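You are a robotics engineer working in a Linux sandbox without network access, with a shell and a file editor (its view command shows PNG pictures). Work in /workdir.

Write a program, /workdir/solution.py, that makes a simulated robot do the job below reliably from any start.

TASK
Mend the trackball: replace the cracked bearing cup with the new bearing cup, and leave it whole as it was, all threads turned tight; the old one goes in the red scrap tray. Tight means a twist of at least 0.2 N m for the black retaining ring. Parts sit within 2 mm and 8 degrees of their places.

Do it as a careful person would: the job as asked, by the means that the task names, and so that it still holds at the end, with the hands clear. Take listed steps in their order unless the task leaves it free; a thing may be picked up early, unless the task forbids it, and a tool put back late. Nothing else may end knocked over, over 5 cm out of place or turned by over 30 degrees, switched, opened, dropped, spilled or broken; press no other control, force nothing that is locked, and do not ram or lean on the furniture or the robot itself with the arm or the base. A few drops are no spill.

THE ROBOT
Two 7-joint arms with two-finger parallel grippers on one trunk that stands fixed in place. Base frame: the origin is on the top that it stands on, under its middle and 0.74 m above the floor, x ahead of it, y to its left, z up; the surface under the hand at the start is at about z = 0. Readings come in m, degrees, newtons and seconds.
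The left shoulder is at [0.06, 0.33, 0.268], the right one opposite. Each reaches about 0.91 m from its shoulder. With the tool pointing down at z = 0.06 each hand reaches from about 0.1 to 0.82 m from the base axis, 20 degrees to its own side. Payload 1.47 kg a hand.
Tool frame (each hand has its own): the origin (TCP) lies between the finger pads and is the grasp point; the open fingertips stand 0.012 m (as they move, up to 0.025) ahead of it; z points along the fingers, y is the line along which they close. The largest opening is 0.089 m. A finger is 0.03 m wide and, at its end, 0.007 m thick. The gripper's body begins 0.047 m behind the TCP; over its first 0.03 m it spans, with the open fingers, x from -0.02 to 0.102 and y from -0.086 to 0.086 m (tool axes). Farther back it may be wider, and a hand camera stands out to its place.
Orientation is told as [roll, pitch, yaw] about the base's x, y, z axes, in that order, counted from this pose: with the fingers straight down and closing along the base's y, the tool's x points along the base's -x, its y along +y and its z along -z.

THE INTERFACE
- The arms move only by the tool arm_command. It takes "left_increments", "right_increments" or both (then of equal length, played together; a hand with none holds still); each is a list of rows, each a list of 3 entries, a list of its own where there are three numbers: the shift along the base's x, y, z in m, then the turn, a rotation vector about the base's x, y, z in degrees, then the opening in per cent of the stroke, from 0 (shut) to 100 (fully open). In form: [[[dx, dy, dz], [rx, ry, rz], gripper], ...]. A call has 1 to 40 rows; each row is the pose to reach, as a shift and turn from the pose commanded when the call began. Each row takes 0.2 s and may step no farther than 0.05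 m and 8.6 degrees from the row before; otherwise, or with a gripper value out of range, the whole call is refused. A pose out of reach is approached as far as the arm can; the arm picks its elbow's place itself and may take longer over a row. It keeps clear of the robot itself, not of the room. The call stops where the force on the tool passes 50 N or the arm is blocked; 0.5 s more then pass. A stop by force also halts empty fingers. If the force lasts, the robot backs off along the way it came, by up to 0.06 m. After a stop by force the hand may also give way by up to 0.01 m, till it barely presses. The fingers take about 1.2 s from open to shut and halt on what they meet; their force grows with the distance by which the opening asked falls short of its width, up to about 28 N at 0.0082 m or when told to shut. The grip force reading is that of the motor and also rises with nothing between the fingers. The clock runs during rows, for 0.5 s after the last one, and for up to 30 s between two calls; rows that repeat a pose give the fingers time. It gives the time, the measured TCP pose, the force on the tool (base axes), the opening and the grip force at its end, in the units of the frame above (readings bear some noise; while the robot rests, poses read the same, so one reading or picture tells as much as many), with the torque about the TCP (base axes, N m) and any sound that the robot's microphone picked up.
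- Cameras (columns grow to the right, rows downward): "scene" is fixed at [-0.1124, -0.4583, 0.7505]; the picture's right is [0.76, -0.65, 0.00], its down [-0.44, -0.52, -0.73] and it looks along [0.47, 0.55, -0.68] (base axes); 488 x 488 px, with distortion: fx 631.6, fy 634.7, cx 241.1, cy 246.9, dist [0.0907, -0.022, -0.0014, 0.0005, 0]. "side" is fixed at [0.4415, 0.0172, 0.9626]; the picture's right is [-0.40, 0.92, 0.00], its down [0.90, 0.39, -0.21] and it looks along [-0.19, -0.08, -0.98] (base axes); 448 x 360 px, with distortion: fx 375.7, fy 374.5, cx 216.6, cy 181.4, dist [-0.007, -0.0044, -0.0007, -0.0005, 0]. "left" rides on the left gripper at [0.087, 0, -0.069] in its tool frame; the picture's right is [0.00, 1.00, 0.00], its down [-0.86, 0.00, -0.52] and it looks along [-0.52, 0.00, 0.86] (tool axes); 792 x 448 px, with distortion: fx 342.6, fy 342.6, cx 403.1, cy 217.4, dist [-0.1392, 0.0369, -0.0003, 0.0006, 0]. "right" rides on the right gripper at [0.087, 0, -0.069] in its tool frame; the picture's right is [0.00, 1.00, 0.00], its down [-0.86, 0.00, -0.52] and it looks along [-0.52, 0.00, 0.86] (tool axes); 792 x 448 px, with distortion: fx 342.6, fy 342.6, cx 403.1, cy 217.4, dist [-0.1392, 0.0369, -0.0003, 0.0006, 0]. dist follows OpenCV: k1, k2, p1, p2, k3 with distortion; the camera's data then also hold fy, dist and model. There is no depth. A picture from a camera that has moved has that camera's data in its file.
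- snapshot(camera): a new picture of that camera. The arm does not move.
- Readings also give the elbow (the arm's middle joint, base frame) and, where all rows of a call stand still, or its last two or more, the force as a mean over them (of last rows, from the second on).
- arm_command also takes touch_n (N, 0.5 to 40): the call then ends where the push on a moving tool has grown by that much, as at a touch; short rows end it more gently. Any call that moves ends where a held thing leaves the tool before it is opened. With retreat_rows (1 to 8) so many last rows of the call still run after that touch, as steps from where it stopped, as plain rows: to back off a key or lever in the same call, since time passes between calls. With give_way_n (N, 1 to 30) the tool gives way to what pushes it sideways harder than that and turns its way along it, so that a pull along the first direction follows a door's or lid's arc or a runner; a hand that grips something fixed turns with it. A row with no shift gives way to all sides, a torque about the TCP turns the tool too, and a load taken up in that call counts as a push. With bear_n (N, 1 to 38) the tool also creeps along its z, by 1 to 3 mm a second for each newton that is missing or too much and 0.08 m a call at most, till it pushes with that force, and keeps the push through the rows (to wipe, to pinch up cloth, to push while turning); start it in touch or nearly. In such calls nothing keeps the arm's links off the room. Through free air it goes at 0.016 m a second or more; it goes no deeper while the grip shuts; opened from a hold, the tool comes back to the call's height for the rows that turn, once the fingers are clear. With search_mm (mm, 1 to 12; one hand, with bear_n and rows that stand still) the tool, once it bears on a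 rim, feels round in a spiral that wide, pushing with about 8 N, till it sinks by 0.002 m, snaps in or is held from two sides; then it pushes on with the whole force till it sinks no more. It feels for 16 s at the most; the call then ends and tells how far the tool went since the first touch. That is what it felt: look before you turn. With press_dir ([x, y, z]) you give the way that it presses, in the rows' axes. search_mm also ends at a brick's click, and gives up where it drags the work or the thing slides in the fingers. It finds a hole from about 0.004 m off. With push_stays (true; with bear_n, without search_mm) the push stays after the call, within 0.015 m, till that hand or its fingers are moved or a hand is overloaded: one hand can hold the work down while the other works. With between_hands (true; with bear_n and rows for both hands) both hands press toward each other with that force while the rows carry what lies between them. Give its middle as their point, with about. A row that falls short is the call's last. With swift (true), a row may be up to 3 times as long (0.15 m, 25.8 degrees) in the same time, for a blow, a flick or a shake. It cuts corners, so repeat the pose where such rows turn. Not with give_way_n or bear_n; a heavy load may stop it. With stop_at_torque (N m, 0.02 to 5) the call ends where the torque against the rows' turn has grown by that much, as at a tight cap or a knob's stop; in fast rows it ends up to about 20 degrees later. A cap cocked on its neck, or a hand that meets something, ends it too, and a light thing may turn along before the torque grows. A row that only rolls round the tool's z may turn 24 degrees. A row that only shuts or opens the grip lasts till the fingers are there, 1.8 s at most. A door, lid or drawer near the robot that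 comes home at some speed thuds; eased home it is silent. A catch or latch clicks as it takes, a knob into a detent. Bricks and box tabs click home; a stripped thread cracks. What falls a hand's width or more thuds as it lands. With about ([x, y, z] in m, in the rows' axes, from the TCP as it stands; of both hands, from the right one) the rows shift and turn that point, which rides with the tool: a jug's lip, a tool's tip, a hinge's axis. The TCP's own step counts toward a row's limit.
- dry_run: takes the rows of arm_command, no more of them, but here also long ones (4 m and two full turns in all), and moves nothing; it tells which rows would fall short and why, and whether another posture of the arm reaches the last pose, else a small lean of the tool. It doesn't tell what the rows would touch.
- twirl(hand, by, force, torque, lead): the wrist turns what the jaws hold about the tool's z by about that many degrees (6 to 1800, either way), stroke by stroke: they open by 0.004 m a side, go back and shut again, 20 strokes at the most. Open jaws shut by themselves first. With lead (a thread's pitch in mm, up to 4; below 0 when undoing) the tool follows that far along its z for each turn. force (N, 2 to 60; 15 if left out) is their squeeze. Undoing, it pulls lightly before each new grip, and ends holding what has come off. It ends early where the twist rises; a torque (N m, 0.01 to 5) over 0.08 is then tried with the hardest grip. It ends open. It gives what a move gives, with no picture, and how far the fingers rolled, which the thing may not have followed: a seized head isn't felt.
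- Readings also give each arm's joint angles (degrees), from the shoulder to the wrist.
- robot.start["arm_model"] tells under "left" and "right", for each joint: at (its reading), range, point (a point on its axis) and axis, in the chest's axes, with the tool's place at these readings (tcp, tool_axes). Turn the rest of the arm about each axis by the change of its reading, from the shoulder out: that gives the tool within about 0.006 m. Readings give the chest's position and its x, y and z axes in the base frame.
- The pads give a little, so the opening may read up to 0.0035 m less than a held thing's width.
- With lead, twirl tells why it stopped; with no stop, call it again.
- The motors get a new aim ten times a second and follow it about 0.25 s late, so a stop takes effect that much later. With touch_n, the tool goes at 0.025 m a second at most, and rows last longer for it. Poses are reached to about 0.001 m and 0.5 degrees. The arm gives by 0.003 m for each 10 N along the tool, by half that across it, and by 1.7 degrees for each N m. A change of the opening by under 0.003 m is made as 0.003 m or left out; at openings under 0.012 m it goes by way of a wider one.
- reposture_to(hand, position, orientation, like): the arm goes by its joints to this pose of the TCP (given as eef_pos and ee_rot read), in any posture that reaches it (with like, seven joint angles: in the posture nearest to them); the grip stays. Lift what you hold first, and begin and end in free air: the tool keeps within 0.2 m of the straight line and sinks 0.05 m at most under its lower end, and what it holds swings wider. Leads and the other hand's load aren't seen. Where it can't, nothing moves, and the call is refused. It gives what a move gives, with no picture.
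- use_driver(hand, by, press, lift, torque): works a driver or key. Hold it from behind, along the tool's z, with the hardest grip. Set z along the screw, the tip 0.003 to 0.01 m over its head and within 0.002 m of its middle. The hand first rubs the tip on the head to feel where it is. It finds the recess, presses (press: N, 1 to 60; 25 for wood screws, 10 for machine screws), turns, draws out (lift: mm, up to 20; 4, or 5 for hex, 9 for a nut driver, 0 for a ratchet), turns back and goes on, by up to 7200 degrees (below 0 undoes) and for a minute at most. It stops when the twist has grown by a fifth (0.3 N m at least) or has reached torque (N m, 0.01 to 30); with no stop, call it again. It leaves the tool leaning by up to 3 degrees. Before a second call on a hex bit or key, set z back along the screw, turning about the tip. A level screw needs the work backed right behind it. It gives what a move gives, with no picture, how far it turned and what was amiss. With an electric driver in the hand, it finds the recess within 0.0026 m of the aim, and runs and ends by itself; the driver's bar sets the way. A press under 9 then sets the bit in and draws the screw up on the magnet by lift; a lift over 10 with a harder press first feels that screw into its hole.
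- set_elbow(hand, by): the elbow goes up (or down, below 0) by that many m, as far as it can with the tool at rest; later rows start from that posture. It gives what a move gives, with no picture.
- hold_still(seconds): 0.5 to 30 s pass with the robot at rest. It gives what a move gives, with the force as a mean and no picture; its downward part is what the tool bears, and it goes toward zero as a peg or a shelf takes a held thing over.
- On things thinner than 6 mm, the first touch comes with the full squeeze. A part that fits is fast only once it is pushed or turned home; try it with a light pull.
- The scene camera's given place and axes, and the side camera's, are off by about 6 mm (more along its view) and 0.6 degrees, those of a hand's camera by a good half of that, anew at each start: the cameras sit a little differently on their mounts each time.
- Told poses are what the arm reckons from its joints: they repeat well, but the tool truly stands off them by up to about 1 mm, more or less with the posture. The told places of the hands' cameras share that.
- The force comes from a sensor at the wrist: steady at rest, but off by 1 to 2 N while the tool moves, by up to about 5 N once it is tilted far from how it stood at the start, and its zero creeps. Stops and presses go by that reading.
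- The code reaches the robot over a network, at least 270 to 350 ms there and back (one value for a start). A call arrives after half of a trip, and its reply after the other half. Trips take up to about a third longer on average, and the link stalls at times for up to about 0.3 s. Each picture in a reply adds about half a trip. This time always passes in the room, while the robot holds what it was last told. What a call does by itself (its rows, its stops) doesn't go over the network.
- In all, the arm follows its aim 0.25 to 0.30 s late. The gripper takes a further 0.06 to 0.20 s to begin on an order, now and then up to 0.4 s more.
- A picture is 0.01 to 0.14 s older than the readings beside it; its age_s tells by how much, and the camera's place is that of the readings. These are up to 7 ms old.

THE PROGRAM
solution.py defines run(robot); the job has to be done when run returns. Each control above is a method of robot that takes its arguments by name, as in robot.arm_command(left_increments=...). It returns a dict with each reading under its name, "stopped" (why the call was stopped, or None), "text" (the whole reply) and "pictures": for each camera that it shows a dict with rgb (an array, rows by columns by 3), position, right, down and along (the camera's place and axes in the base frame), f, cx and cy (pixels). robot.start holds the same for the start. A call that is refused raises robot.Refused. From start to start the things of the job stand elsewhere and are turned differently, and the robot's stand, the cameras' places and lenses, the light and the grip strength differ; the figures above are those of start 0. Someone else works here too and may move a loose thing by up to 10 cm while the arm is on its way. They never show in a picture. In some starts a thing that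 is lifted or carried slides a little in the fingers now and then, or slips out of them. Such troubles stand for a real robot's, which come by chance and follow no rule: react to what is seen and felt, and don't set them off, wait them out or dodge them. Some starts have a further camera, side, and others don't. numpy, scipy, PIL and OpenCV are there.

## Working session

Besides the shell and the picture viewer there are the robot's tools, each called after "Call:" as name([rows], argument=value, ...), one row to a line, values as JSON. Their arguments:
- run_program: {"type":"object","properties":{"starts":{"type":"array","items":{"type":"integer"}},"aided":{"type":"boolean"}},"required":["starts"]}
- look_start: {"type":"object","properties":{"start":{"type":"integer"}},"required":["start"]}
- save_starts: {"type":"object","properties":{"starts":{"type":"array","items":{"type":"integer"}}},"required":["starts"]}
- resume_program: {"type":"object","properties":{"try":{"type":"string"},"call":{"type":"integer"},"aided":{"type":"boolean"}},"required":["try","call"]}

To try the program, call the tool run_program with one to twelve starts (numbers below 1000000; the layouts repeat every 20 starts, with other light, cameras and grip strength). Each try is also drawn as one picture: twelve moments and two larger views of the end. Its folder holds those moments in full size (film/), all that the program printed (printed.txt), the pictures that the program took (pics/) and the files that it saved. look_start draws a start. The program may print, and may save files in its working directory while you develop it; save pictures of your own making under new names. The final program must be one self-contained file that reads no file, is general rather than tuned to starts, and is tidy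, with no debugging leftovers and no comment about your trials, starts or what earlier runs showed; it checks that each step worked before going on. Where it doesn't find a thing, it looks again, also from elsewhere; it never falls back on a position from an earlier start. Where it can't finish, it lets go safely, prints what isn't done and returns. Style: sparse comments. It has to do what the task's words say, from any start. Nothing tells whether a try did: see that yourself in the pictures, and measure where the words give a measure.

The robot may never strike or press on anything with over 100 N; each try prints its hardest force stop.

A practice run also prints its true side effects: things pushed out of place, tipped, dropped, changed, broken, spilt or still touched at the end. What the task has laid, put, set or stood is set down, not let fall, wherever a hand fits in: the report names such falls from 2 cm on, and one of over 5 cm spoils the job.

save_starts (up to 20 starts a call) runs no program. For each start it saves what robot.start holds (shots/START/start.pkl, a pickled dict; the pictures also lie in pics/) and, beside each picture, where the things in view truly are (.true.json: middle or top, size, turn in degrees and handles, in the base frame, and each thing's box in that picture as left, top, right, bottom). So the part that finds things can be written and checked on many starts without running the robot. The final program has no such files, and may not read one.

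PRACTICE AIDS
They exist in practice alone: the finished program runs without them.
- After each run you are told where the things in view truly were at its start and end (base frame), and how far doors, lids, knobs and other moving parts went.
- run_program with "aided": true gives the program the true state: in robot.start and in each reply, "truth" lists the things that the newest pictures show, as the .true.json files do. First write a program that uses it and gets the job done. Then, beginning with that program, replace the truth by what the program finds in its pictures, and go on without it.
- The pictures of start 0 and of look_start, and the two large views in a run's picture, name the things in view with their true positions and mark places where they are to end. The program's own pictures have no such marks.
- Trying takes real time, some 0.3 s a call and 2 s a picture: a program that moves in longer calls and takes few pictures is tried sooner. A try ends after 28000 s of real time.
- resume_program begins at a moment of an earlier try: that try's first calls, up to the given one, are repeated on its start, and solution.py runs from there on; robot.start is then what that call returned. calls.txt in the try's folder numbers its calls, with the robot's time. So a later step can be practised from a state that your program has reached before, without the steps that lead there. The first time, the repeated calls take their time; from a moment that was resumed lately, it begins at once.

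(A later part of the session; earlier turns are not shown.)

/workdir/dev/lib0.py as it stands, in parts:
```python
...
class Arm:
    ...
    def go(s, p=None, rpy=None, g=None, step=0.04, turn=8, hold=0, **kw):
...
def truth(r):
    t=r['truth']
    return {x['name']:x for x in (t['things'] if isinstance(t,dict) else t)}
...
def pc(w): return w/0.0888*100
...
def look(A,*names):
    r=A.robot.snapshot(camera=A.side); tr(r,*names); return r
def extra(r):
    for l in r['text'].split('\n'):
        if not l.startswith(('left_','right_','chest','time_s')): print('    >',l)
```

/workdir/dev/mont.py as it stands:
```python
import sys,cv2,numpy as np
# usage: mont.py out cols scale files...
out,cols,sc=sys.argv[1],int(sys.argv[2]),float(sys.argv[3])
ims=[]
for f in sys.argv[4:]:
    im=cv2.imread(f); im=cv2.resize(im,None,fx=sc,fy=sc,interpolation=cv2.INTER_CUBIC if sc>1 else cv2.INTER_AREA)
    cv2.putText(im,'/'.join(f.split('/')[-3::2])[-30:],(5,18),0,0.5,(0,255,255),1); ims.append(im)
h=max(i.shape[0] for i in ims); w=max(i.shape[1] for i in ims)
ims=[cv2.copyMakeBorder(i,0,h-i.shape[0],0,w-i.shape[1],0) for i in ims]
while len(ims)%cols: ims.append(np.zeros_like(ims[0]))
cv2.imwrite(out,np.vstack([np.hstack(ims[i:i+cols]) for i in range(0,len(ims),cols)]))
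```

View /workdir/v/b.png

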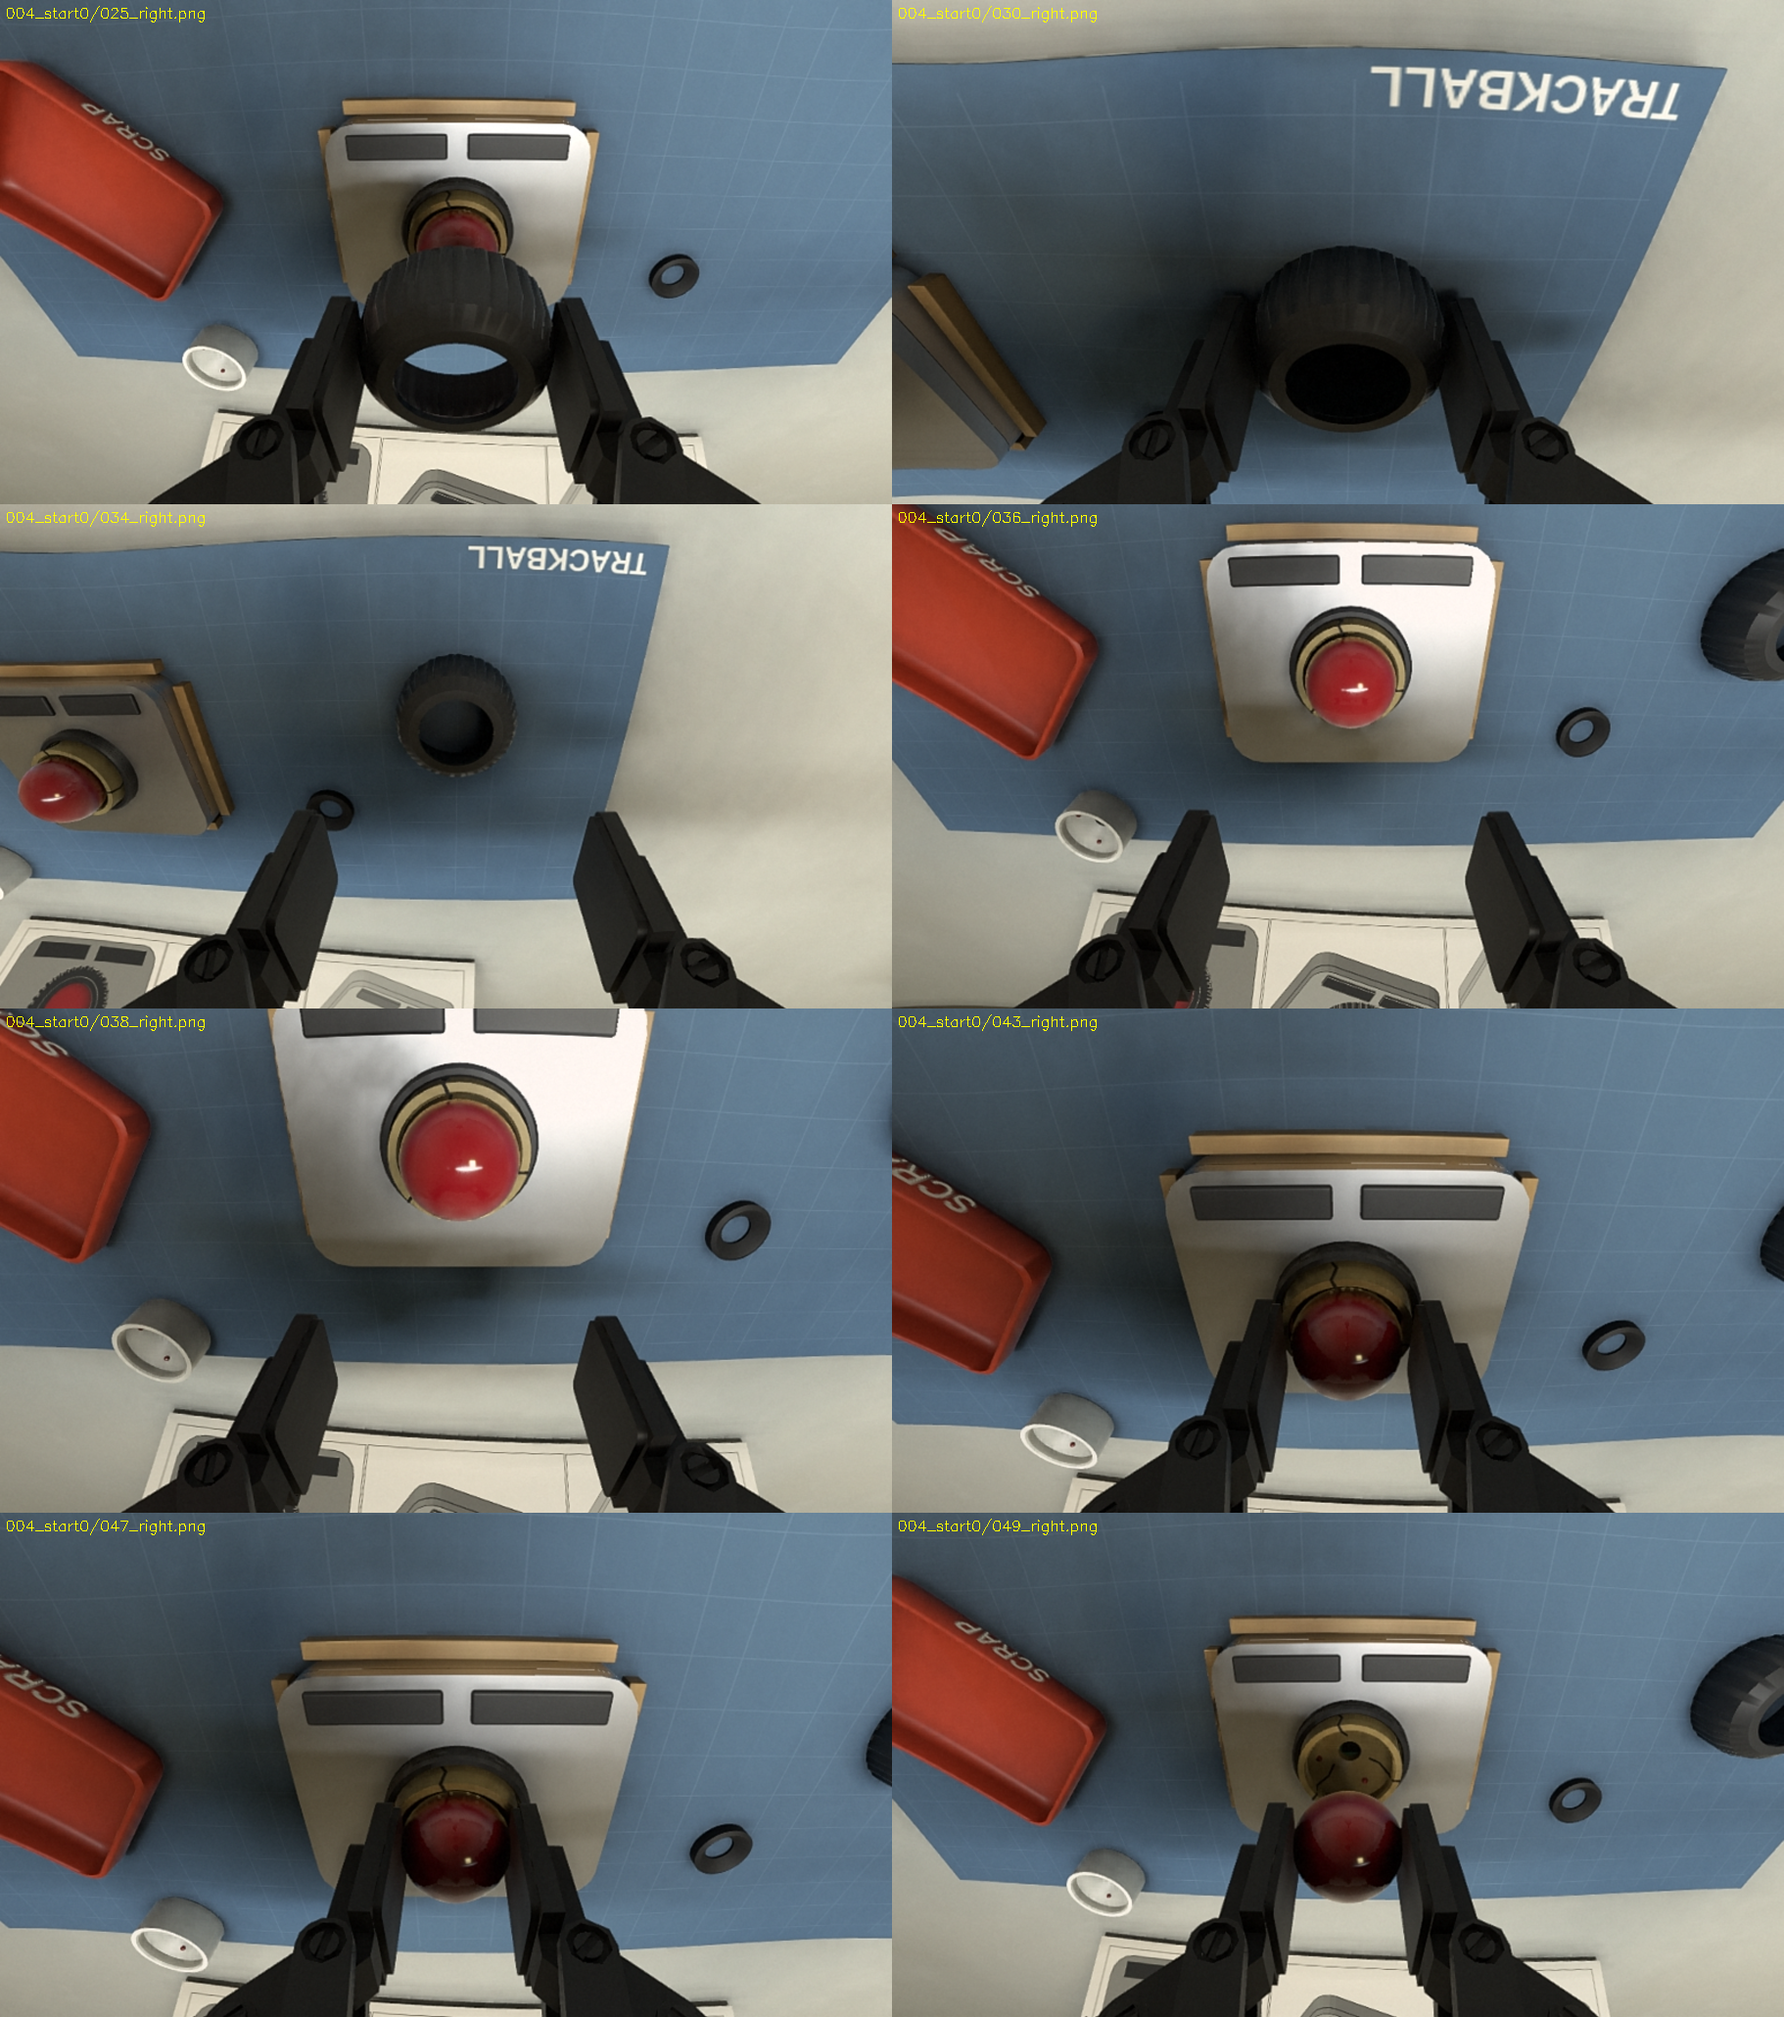

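```bash
cd /workdir; tail -3 runs/004_start0/calls.txt; cat dev/lib0.py > solution.py; cat >> solution.py <<'EOF'
def run(robot):
    H=np.array([0.295,0,0]); C=np.array([0.399,-0.155]); T=np.array([0.282,-0.185]); B=[0.335,0.13]
    R=Arm(robot,'right'); R.g=0
    R.go([B[0],B[1],0.11],[0,0,0]); R.go([B[0],B[1],0.06],hold=1); 
    extra(R.go([B[0],B[1],0.04],touch_n=3)); look(R,'ball')
    R.go(g=pc(0.046),hold=3); R.go([B[0],B[1],0.11]); look(R,'ball')
    R.go([H[0]+0.05,H[1],0.09]); look(R,'cup')
    R.go([H[0],H[1],0.09],g=pc(0.048),hold=3);
    R.go([H[0],H[1],0.07],hold=1); 
    extra(R.go([H[0],H[1],0.05],touch_n=3)); look(R,'cup')
    R.go(R.p+[0,0,0.002]); R.go(g=0,hold=3); look(R,'cup')
    R.go([H[0],H[1],0.11],step=0.01); look(R,'cup','housing')
    R.go([T[0],T[1],0.11]); R.go([T[0],T[1],0.062]); 
    extra(R.go([T[0],T[1],0.04],touch_n=3)); look(R,'cup')
    R.go(g=pc(0.052),hold=3); R.go([T[0],T[1],0.11],g=pc(0.052)); look(R,'cup')
    R.go([H[0]+0.05,H[1],0.09],g=pc(0.06)); look(R,'cup')
    R.go([H[0]+0.0,H[1],0.075],g=pc(0.06)); look(R,'cup')
    R.go([H[0]+0.0,H[1],0.11])
    R.go([C[0],C[1],0.11]); R.go([C[0],C[1],0.0485],hold=2); R.go(g=0,hold=3); look(R,'cup')
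    R.go([C[0],C[1],0.11],step=0.015); look(R,'cup')
    R.go([H[0],H[1],0.11]); R.go([H[0],H[1],0.082],hold=2); look(R,'cup')
    extra(R.go([H[0],H[1],0.055],touch_n=4)); look(R,'cup')
EOF
```

```text
36 125.2 s snapshot
37 126.8 s arm_command
38 127.0 s snapshot
```

Call:
resume_program(try="004_start0", call=38, aided=true)

```text
start 0: the program ran to its end; ended at 179 s after 41 calls; force stops 0; side effects: tb cup is still touched; picture: runs/005_start0/film.png
truly, at the start (base frame, m): new bearing cup middle [0.399, -0.155, 0.021], turned 105.0 degrees; red ball middle [0.295, 0.0, 0.049], turned -90.0 degrees; black retaining ring middle [0.295, 0.0, 0.043], turned -90.0 degrees; cracked bearing cup middle [0.295, 0.0, 0.035], turned -90.0 degrees; scrap tray top [0.282, -0.185, 0.014], turned -132.0 degrees; red scrap tray middle [0.282, -0.185, 0.019], turned -132.0 degrees; leaflet middle [0.597, 0.002, 0.133], turned -94.0 degrees; trackball housing middle [0.295, 0.0, 0.024], turned -90.0 degrees; blue kit board middle [0.305, 0.0, 0.009], turned -90.0 degrees
truly, at the end (base frame, m): new bearing cup middle [0.291, 0.0, 0.047], turned 105.0 degrees; red ball middle [0.335, 0.125, 0.029], turned -90.0 degrees; black retaining ring middle [0.269, 0.2, 0.023], turned 150.0 degrees; cracked bearing cup middle [0.283, -0.186, 0.025], turned -89.0 degrees; scrap tray top [0.282, -0.185, 0.014], turned -132.0 degrees; trackball housing middle [0.295, 0.0, 0.024], turned -89.0 degrees; blue kit board middle [0.305, 0.0, 0.009], turned -90.0 degrees; red scrap tray middle [0.282, -0.185, 0.019], turned -132.0 degrees; leaflet middle [0.597, 0.002, 0.133], turned -94.0 degrees; second keyboard half middle [0.248, 0.637, 0.021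], turned -90.0 degrees
.2, 141.7, -2.3, 35.0, -123.8]
   TRUE new bearing cup [0.399, -0.155, 0.021] 105.0 0 [0.01, 0.031]
   TRUE cracked bearing cup [0.283, -0.186, 0.025] -89.0 0 [0.014, 0.035]
go t 164.4 p [0.295, 0.0001, 0.1097] r [0.1, -0.2, 0.2] F [0.2, 0.1, -0.3] M [-0.02, 0.03, -0.01] w 0.06 gf 0.1 stop None J [33.1, -1.8, 21.6, 140.4, 0.8, 41.1, -126.2]
go t 166.3 p [0.3993, -0.1546, 0.1099] r [0.1, -0.1, 0.1] F [-0.3, -0.1, 0.1] M [0.02, -0.04, 0.0] w 0.06 gf 0.1 stop None J [20.9, -5.8, 6.5, 144.9, 1.1, 40.8, -153.7]
go t 167.9 p [0.3994, -0.1549, 0.0483] r [0.0, -0.1, 0.1] F [-0.1, -0.6, 0.1] M [0.06, 0.0, -0.01] w 0.06 gf 0.0 stop None J [20.6, 3.7, 6.6, 147.3, -1.0, 28.9, -152.0]
go t 170.1 p [0.3996, -0.1551, 0.0508] r [0.1, -0.2, -0.1] F [-0.2, -3.0, 5.0] M [-0.23, 0.03, 0.01] w 0.0404 gf 27.7 stop None J [20.6, 3.3, 6.6, 147.2, -0.8, 29.3, -152.0]
   TRUE new bearing cup [0.396, -0.155, 0.021] 105.0 0 [0.01, 0.031]
   TRUE cracked bearing cup [0.283, -0.186, 0.025] -89.0 0 [0.014, 0.035]
go t 172.4 p [0.3989, -0.1547, 0.1101] r [0.3, 0.0, 0.1] F [0.1, 0.2, -0.3] M [-0.03, 0.02, 0.0] w 0.0404 gf 27.7 stop None J [20.5, -6.0, 6.8, 145.0, 1.4, 40.8, -153.9]
   TRUE new bearing cup [0.395, -0.155, 0.08] 105.0 1 [0.069, 0.09]
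   TRUE cracked bearing cup [0.283, -0.186, 0.025] -89.0 0 [0.014, 0.035]
go t 175.5 p [0.2952, -0.0004, 0.11] r [0.3, 0.0, 0.1] F [0.1, 0.2, -0.3] M [-0.03, 0.01, 0.0] w 0.0404 gf 27.6 stop None J [32.7, -1.9, 21.8, 140.4, 1.4, 41.1, -126.7]
go t 176.9 p [0.2954, -0.0003, 0.0817] r [0.3, 0.0, 0.1] F [0.0, 0.0, -0.3] M [0.01, 0.01, 0.0] w 0.0404 gf 28.1 stop None J [32.5, 2.3, 21.8, 141.7, -1.1, 36.0, -124.9]
   TRUE new bearing cup [0.292, -0.001, 0.052] 105.0 1 [0.041, 0.062]
   TRUE cracked bearing cup [0.283, -0.186, 0.025] -89.0 0 [0.014, 0.035]
go t 178.8 p [0.2955, 0.0001, 0.0777] r [0.3, 0.0, 0.1] F [0.1, 0.0, -0.2] M [0.02, 0.03, -0.01] w 0.0404 gf 27.5 stop stopped in row 1 (right hand): the force on the tool changed by as much as was asked; the commanded pose now lies on the row's line, as far along as the tool got J [32.5, 3.0, 21.8, 141.8, -1.6, 35.2, -124.5]
    > right joints allow a turn about the tool's z of: [300.0, -50.0]
    > stopped in row 1 (right hand): the force on the tool changed by as much as was asked; the commanded pose now lies on the row's line, as far along as the tool got
   TRUE new bearing cup [0.291, 0.0, 0.047] 105.0 2 [0.036, 0.059]
   TRUE cracked bearing cup [0.283, -0.186, 0.025] -89.0 0 [0.014, 0.035]
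```

```bash
cd /workdir; head -48 runs/005_start0/printed.txt | grep -v "    >" | cut -c1-150; P=runs/005_start0/pics; ls $P/*png;  python3 dev/mont.py v/b.png 3 0.82 $(ls $P/*right.png | tail -15)
```

```text
go t 128.8 p [0.3354, 0.13, 0.1092] r [0.0, 0.0, 0.1] F [-0.1, 0.1, -0.2] M [-0.02, -0.01, -0.01] w 0.034 gf 27.1 stop None J [40.1, 21.8, 20.6, 110.7
go t 130.3 p [0.3355, 0.1299, 0.0601] r [0.1, -0.1, 0.2] F [0.1, 0.0, -0.5] M [0.01, 0.02, -0.01] w 0.034 gf 27.4 stop None J [40.9, 26.9, 19.5, 112.4
go t 131.8 p [0.335, 0.1293, 0.0521] r [0.0, -0.1, 0.1] F [0.0, -0.3, 0.6] M [-0.05, 0.03, 0.0] w 0.034 gf 27.5 stop stopped in row 1 (right hand): th
   TRUE red ball [0.335, 0.129, 0.031] -89.0 0 [0.014, 0.048]
   TRUE trackball housing [0.295, 0.0, 0.024] -89.0 0 [0.01, 0.037]
go t 134.3 p [0.335, 0.1293, 0.0521] r [0.0, -0.1, 0.1] F [0.1, 0.3, 0.0] M [-0.04, 0.02, -0.01] w 0.0464 gf 0.1 stop None J [41.0, 27.7, 19.3, 112.6,
go t 135.7 p [0.3353, 0.1304, 0.1103] r [0.1, -0.1, 0.1] F [0.4, 0.1, -0.2] M [-0.01, 0.07, 0.0] w 0.0464 gf 0.0 stop None J [39.2, 21.8, 21.7, 110.7,
   TRUE red ball [0.335, 0.125, 0.029] -90.0 4 [0.01, 0.047]
   TRUE trackball housing [0.295, 0.0, 0.024] -89.0 0 [0.01, 0.037]
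go t 137.7 p [0.3449, 0.0004, 0.0907] r [0.1, -0.2, 0.2] F [-0.3, -0.1, -0.1] M [0.02, -0.03, 0.01] w 0.0464 gf 0.1 stop None J [28.1, 6.5, 21.1, 134.
   TRUE new bearing cup [0.399, -0.155, 0.021] 105.0 0 [0.01, 0.031]
   TRUE cracked bearing cup [0.295, 0.0, 0.035] -89.0 0 [0.024, 0.045]
go t 140.0 p [0.2952, 0.0004, 0.0899] r [0.0, -0.1, 0.1] F [0.4, -0.4, -0.1] M [0.08, 0.07, 0.01] w 0.0464 gf 0.0 stop None J [30.5, 1.2, 24.0, 141.1,
go t 141.2 p [0.2953, 0.0004, 0.07] r [0.0, -0.1, 0.2] F [0.2, -0.1, -0.2] M [0.02, 0.04, 0.0] w 0.0464 gf 0.3 stop None J [30.6, 4.4, 23.8, 141.8, -3
go t 142.9 p [0.2947, 0.0008, 0.0603] r [-0.1, -0.1, 0.1] F [0.1, -0.6, 0.8] M [0.02, 0.08, -0.01] w 0.0464 gf 0.2 stop stopped in row 1 (right hand):
   TRUE new bearing cup [0.399, -0.155, 0.021] 105.0 0 [0.01, 0.031]
   TRUE cracked bearing cup [0.295, 0.0, 0.035] -89.0 0 [0.024, 0.045]
go t 144.4 p [0.2948, 0.0009, 0.0621] r [0.0, -0.1, 0.1] F [0.2, -0.1, -0.6] M [0.03, 0.03, 0.0] w 0.0464 gf 0.0 stop None J [30.6, 5.7, 23.7, 142.0, 
go t 146.4 p [0.2948, 0.0009, 0.0623] r [0.0, -0.1, 0.1] F [0.2, -0.1, -0.2] M [0.02, 0.04, -0.01] w 0.042 gf 26.6 stop None J [30.6, 5.7, 23.7, 142.0
   TRUE new bearing cup [0.399, -0.155, 0.021] 105.0 0 [0.01, 0.031]
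   TRUE cracked bearing cup [0.295, 0.0, 0.035] -89.0 0 [0.024, 0.045]
go t 148.7 p [0.2955, -0.0003, 0.1094] r [0.0, -0.1, 0.1] F [-0.2, 0.2, -0.3] M [-0.03, -0.02, 0.0] w 0.042 gf 27.6 stop None J [30.2, -1.7, 24.3, 140
   TRUE new bearing cup [0.399, -0.155, 0.021] 105.0 0 [0.01, 0.031]
   TRUE cracked bearing cup [0.295, 0.0, 0.082] -89.0 0 [0.071, 0.092]
   TRUE trackball housing [0.295, 0.0, 0.024] -89.0 0 [0.01, 0.037]
go t 151.0 p [0.2828, -0.1855, 0.11] r [0.1, -0.2, 0.2] F [-0.3, 0.1, -0.3] M [0.01, -0.05, 0.0] w 0.042 gf 26.6 stop None J [25.6, -31.5, 8.4, 166.5,
go t 152.2 p [0.2827, -0.1853, 0.0621] r [0.0, -0.1, 0.2] F [-0.1, -0.3, 0.0] M [0.05, -0.01, 0.0] w 0.042 gf 27.3 stop None J [25.7, -21.1, 9.0, 169.
go t 153.8 p [0.2828, -0.1855, 0.0522] r [0.0, -0.2, 0.1] F [-0.4, -0.4, 0.7] M [0.03, -0.03, -0.01] w 0.042 gf 27.1 stop stopped in row 1 (right hand
   TRUE new bearing cup [0.399, -0.155, 0.021] 105.0 0 [0.01, 0.031]
   TRUE cracked bearing cup [0.283, -0.186, 0.025] -89.0 0 [0.014, 0.035]
go t 156.1 p [0.2829, -0.1854, 0.0522] r [0.0, -0.2, 0.1] F [-0.2, -0.1, -0.3] M [0.03, -0.03, 0.0] w 0.052 gf 0.0 stop None J [25.6, -18.6, 9.0, 169.
go t 157.3 p [0.2811, -0.1846, 0.1097] r [0.1, -0.3, 0.1] F [0.0, -0.1, -0.2] M [0.04, 0.0, 0.0] w 0.052 gf 0.1 stop None J [26.6, -31.8, 7.7, 166.8, 
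   TRUE new bearing cup [0.399, -0.155, 0.021] 105.0 0 [0.01, 0.031]
   TRUE cracked bearing cup [0.283, -0.186, 0.025] -89.0 0 [0.014, 0.035]
go t 160.4 p [0.3443, -0.0002, 0.0904] r [0.0, -0.2, 0.1] F [0.0, -0.2, -0.1] M [0.05, 0.02, 0.0] w 0.06 gf 0.0 stop None J [30.8, 6.3, 18.5, 134.9, -
   TRUE new bearing cup [0.399, -0.155, 0.021] 105.0 0 [0.01, 0.031]
   TRUE cracked bearing cup [0.283, -0.186, 0.025] -89.0 0 [0.014, 0.035]
go t 162.9 p [0.2952, 0.0001, 0.075] r [0.0, -0.1, 0.1] F [0.4, -0.2, -0.4] M [0.04, 0.07, 0.0] w 0.06 gf 0.1 stop None J [33.2, 3.4, 21.2, 141.7, -2.
   TRUE new bearing cup [0.399, -0.155, 0.021] 105.0 0 [0.01, 0.031]
   TRUE cracked bearing cup [0.283, -0.186, 0.025] -89.0 0 [0.014, 0.035]
go t 164.4 p [0.295, 0.0001, 0.1097] r [0.1, -0.2, 0.2] F [0.2, 0.1, -0.3] M [-0.02, 0.03, -0.01] w 0.06 gf 0.1 stop None J [33.1, -1.8, 21.6, 140.4, 
go t 166.3 p [0.3993, -0.1546, 0.1099] r [0.1, -0.1, 0.1] F [-0.3, -0.1, 0.1] M [0.02, -0.04, 0.0] w 0.06 gf 0.1 stop None J [20.9, -5.8, 6.5, 144.9, 
runs/005_start0/pics/051_right.png
runs/005_start0/pics/056_right.png
runs/005_start0/pics/059_right.png
runs/005_start0/pics/061_right.png
runs/005_start0/pics/066_right.png
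runs/005_start0/pics/069_right.png
runs/005_start0/pics/072_right.png
runs/005_start0/pics/076_right.png
runs/005_start0/pics/080_right.png
runs/005_start0/pics/082_right.png
runs/005_start0/pics/084_right.png
runs/005_start0/pics/090_right.png
runs/005_start0/pics/092_right.png
runs/005_start0/pics/096_right.png
runs/005_start0/pics/098_right.png
```

View /workdir/v/b.png

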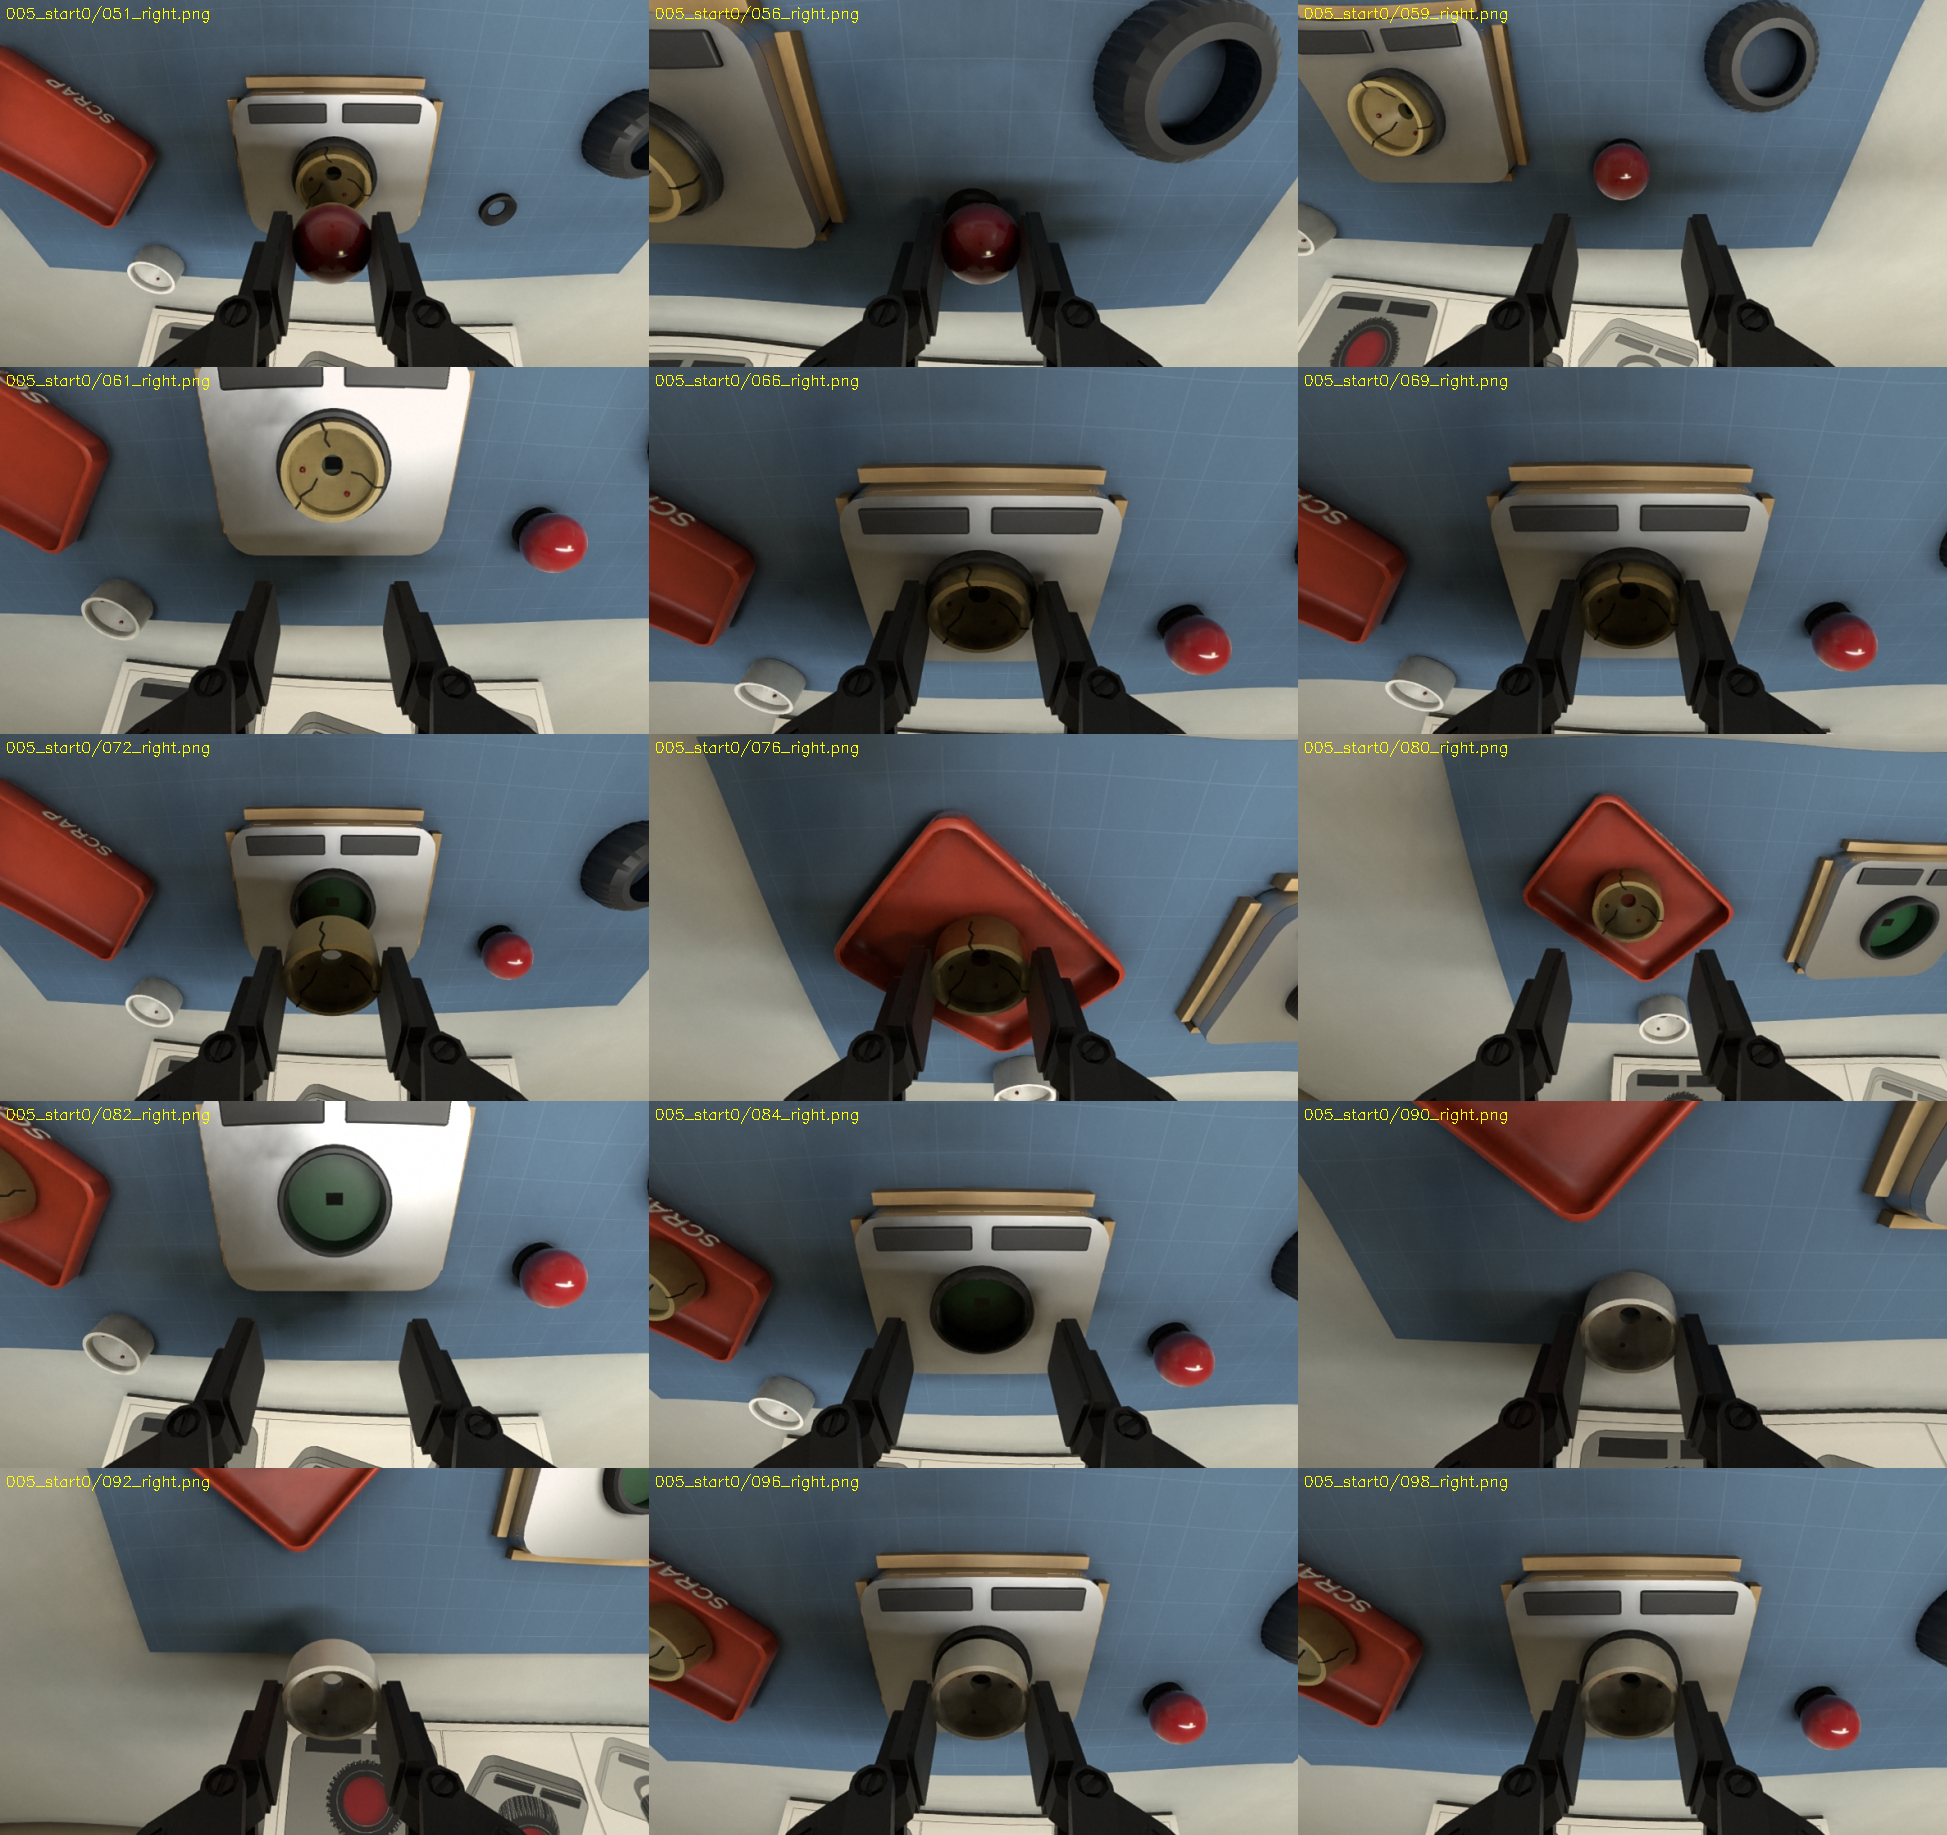

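```bash
cd /workdir; tail -16 runs/005_start0/calls.txt; cat dev/lib0.py > solution.py; cat >> solution.py <<'EOF'
def run(robot):
    R=Arm(robot,'right')
    for name,pre,z,g in (('near,shut',0.047,0.0485,0),('near,-3',0.047,0.0485,0.039),('near,deep',0.047,0.043,0),('far,deep',0.06,0.043,0),('far,shut',0.06,0.0485,0),('near,shut',0.047,0.0485,0)):
        print('=====',name)
        r=look(R); C=truth(r)['new bearing cup']['centre']; print(C)
        R.go([C[0],C[1],0.07],[0,0,0],g=pc(pre),hold=2); R.go([C[0],C[1],z],hold=2); R.go(g=pc(g),hold=3); look(R,'new')
        R.go([C[0],C[1],0.07],step=0.01); look(R,'new')
        R.go([C[0],C[1],0.03],touch_n=3); R.go(g=pc(0.05),hold=2); R.go([C[0],C[1],0.07])
EOF
```

```text
64 160.4 s arm_command
65 160.7 s snapshot
66 162.9 s arm_command
67 163.2 s snapshot
68 164.4 s arm_command
69 166.3 s arm_command
70 167.9 s arm_command
71 170.1 s arm_command
72 170.4 s snapshot
73 172.4 s arm_command
74 172.7 s snapshot
75 175.5 s arm_command
76 176.9 s arm_command
77 177.2 s snapshot
78 178.8 s arm_command
79 179.1 s snapshot
```

Call:
resume_program(try="005_start0", call=69, aided=true)

```text
start 0: the program ran to its end; ended at 245 s after 60 calls; force stops 0; side effects: none; picture: runs/006_start0/film.png
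truly, at the start (base frame, m): new bearing cup middle [0.399, -0.155, 0.021], turned 105.0 degrees; red ball middle [0.295, 0.0, 0.049], turned -90.0 degrees; black retaining ring middle [0.295, 0.0, 0.043], turned -90.0 degrees; cracked bearing cup middle [0.295, 0.0, 0.035], turned -90.0 degrees; scrap tray top [0.282, -0.185, 0.014], turned -132.0 degrees; red scrap tray middle [0.282, -0.185, 0.019], turned -132.0 degrees; leaflet middle [0.597, 0.002, 0.133], turned -94.0 degrees; trackball housing middle [0.295, 0.0, 0.024], turned -90.0 degrees; blue kit board middle [0.305, 0.0, 0.009], turned -90.0 degrees
truly, at the end (base frame, m): new bearing cup middle [0.377, -0.211, 0.021], turned 105.0 degrees; red ball middle [0.335, 0.125, 0.029], turned -90.0 degrees; black retaining ring middle [0.269, 0.2, 0.023], turned 150.0 degrees; cracked bearing cup middle [0.283, -0.186, 0.025], turned -89.0 degrees; scrap tray top [0.282, -0.185, 0.014], turned -132.0 degrees; red scrap tray middle [0.282, -0.185, 0.019], turned -132.0 degrees; trackball housing middle [0.295, 0.0, 0.024], turned -89.0 degrees; blue kit board middle [0.305, 0.0, 0.009], turned -90.0 degrees; leaflet middle [0.597, 0.002, 0.133], turned -94.0 degrees; second keyboard half middle [0.248, 0.637, 0.021], turned -90.0 degrees
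  TRUE new bearing cup [0.376, -0.212, 0.021] 104.0 0 [0.01, 0.031]
go t 226.7 p [0.3763, -0.2109, 0.0701] r [0.1, 0.1, 0.2] F [0.4, -0.5, -0.3] M [0.08, 0.06, -0.01] w 0.0408 gf 27.4 stop None J [17.3, -7.5, 3.3, 155.3, 1.1, 32.2, -160.4]
   TRUE new bearing cup [0.377, -0.211, 0.042] 104.0 0 [0.031, 0.053]
go t 229.2 p [0.3755, -0.2111, 0.0487] r [0.1, 0.1, 0.2] F [-1.1, -0.3, 2.2] M [-0.01, 0.04, -0.03] w 0.0408 gf 28.0 stop stopped in row 2 (right hand): the force on the tool changed by as much as was asked; the commanded pose now lies on the row's line, as far along as the tool got J [17.3, -3.4, 3.4, 155.9, 0.7, 27.6, -160.1]
go t 231.1 p [0.3759, -0.211, 0.0486] r [0.1, 0.1, 0.2] F [0.0, -0.1, 0.3] M [0.03, 0.0, -0.01] w 0.05 gf 0.1 stop None J [17.3, -3.4, 3.4, 155.9, 0.7, 27.6, -160.1]
go t 232.1 p [0.3768, -0.2112, 0.0697] r [0.1, 0.0, 0.2] F [0.4, -0.4, -0.4] M [0.06, 0.06, 0.0] w 0.05 gf 0.0 stop None J [17.3, -7.4, 3.3, 155.2, 1.0, 32.1, -160.4]
===== near,shut
[0.376, -0.211, 0.021]
go t 234.0 p [0.3766, -0.2112, 0.0696] r [0.1, 0.1, 0.2] F [0.3, -0.1, -0.3] M [0.01, 0.04, -0.01] w 0.0468 gf 0.0 stop None J [17.3, -7.4, 3.3, 155.2, 1.0, 32.2, -160.4]
go t 235.4 p [0.3761, -0.2113, 0.048] r [0.1, 0.1, 0.1] F [0.3, -0.2, -0.2] M [0.03, 0.05, -0.01] w 0.0468 gf 0.1 stop None J [17.3, -3.2, 3.3, 155.9, 0.6, 27.5, -160.1]
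go t 237.4 p [0.3762, -0.2113, 0.0484] r [0.1, 0.1, 0.1] F [0.2, -0.2, 0.4] M [0.04, 0.03, -0.01] w 0.0408 gf 28.3 stop None J [17.3, -3.3, 3.3, 155.9, 0.7, 27.5, -160.1]
   TRUE new bearing cup [0.376, -0.211, 0.021] 104.0 0 [0.01, 0.031]
go t 239.3 p [0.3765, -0.2106, 0.0699] r [0.1, 0.1, 0.1] F [0.1, 0.4, -0.6] M [-0.05, 0.01, -0.01] w 0.0408 gf 27.6 stop None J [17.4, -7.4, 3.3, 155.2, 1.0, 32.2, -160.3]
   TRUE new bearing cup [0.377, -0.211, 0.042] 104.0 0 [0.032, 0.053]
go t 241.8 p [0.3755, -0.2113, 0.0481] r [0.1, 0.1, 0.1] F [0.0, -0.3, 1.2] M [-0.03, 0.08, 0.0] w 0.0408 gf 27.9 stop stopped in row 2 (right hand): the force on the tool changed by as much as was asked; the commanded pose now lies on the row's line, as far along as the tool got J [17.4, -3.4, 3.3, 156.0, 0.7, 27.5, -160.1]
go t 243.8 p [0.3772, -0.2112, 0.0482] r [0.1, 0.1, 0.2] F [0.2, -0.1, -0.5] M [0.01, 0.04, -0.01] w 0.05 gf 0.0 stop None J [17.3, -3.1, 3.3, 155.7, 0.6, 27.5, -160.1]
go t 244.8 p [0.3769, -0.2105, 0.0702] r [0.1, 0.0, 0.2] F [0.6, -0.1, -0.1] M [0.02, 0.09, -0.01] w 0.05 gf 0.0 stop None J [17.5, -7.4, 3.3, 155.2, 1.0, 32.2, -160.3]
```

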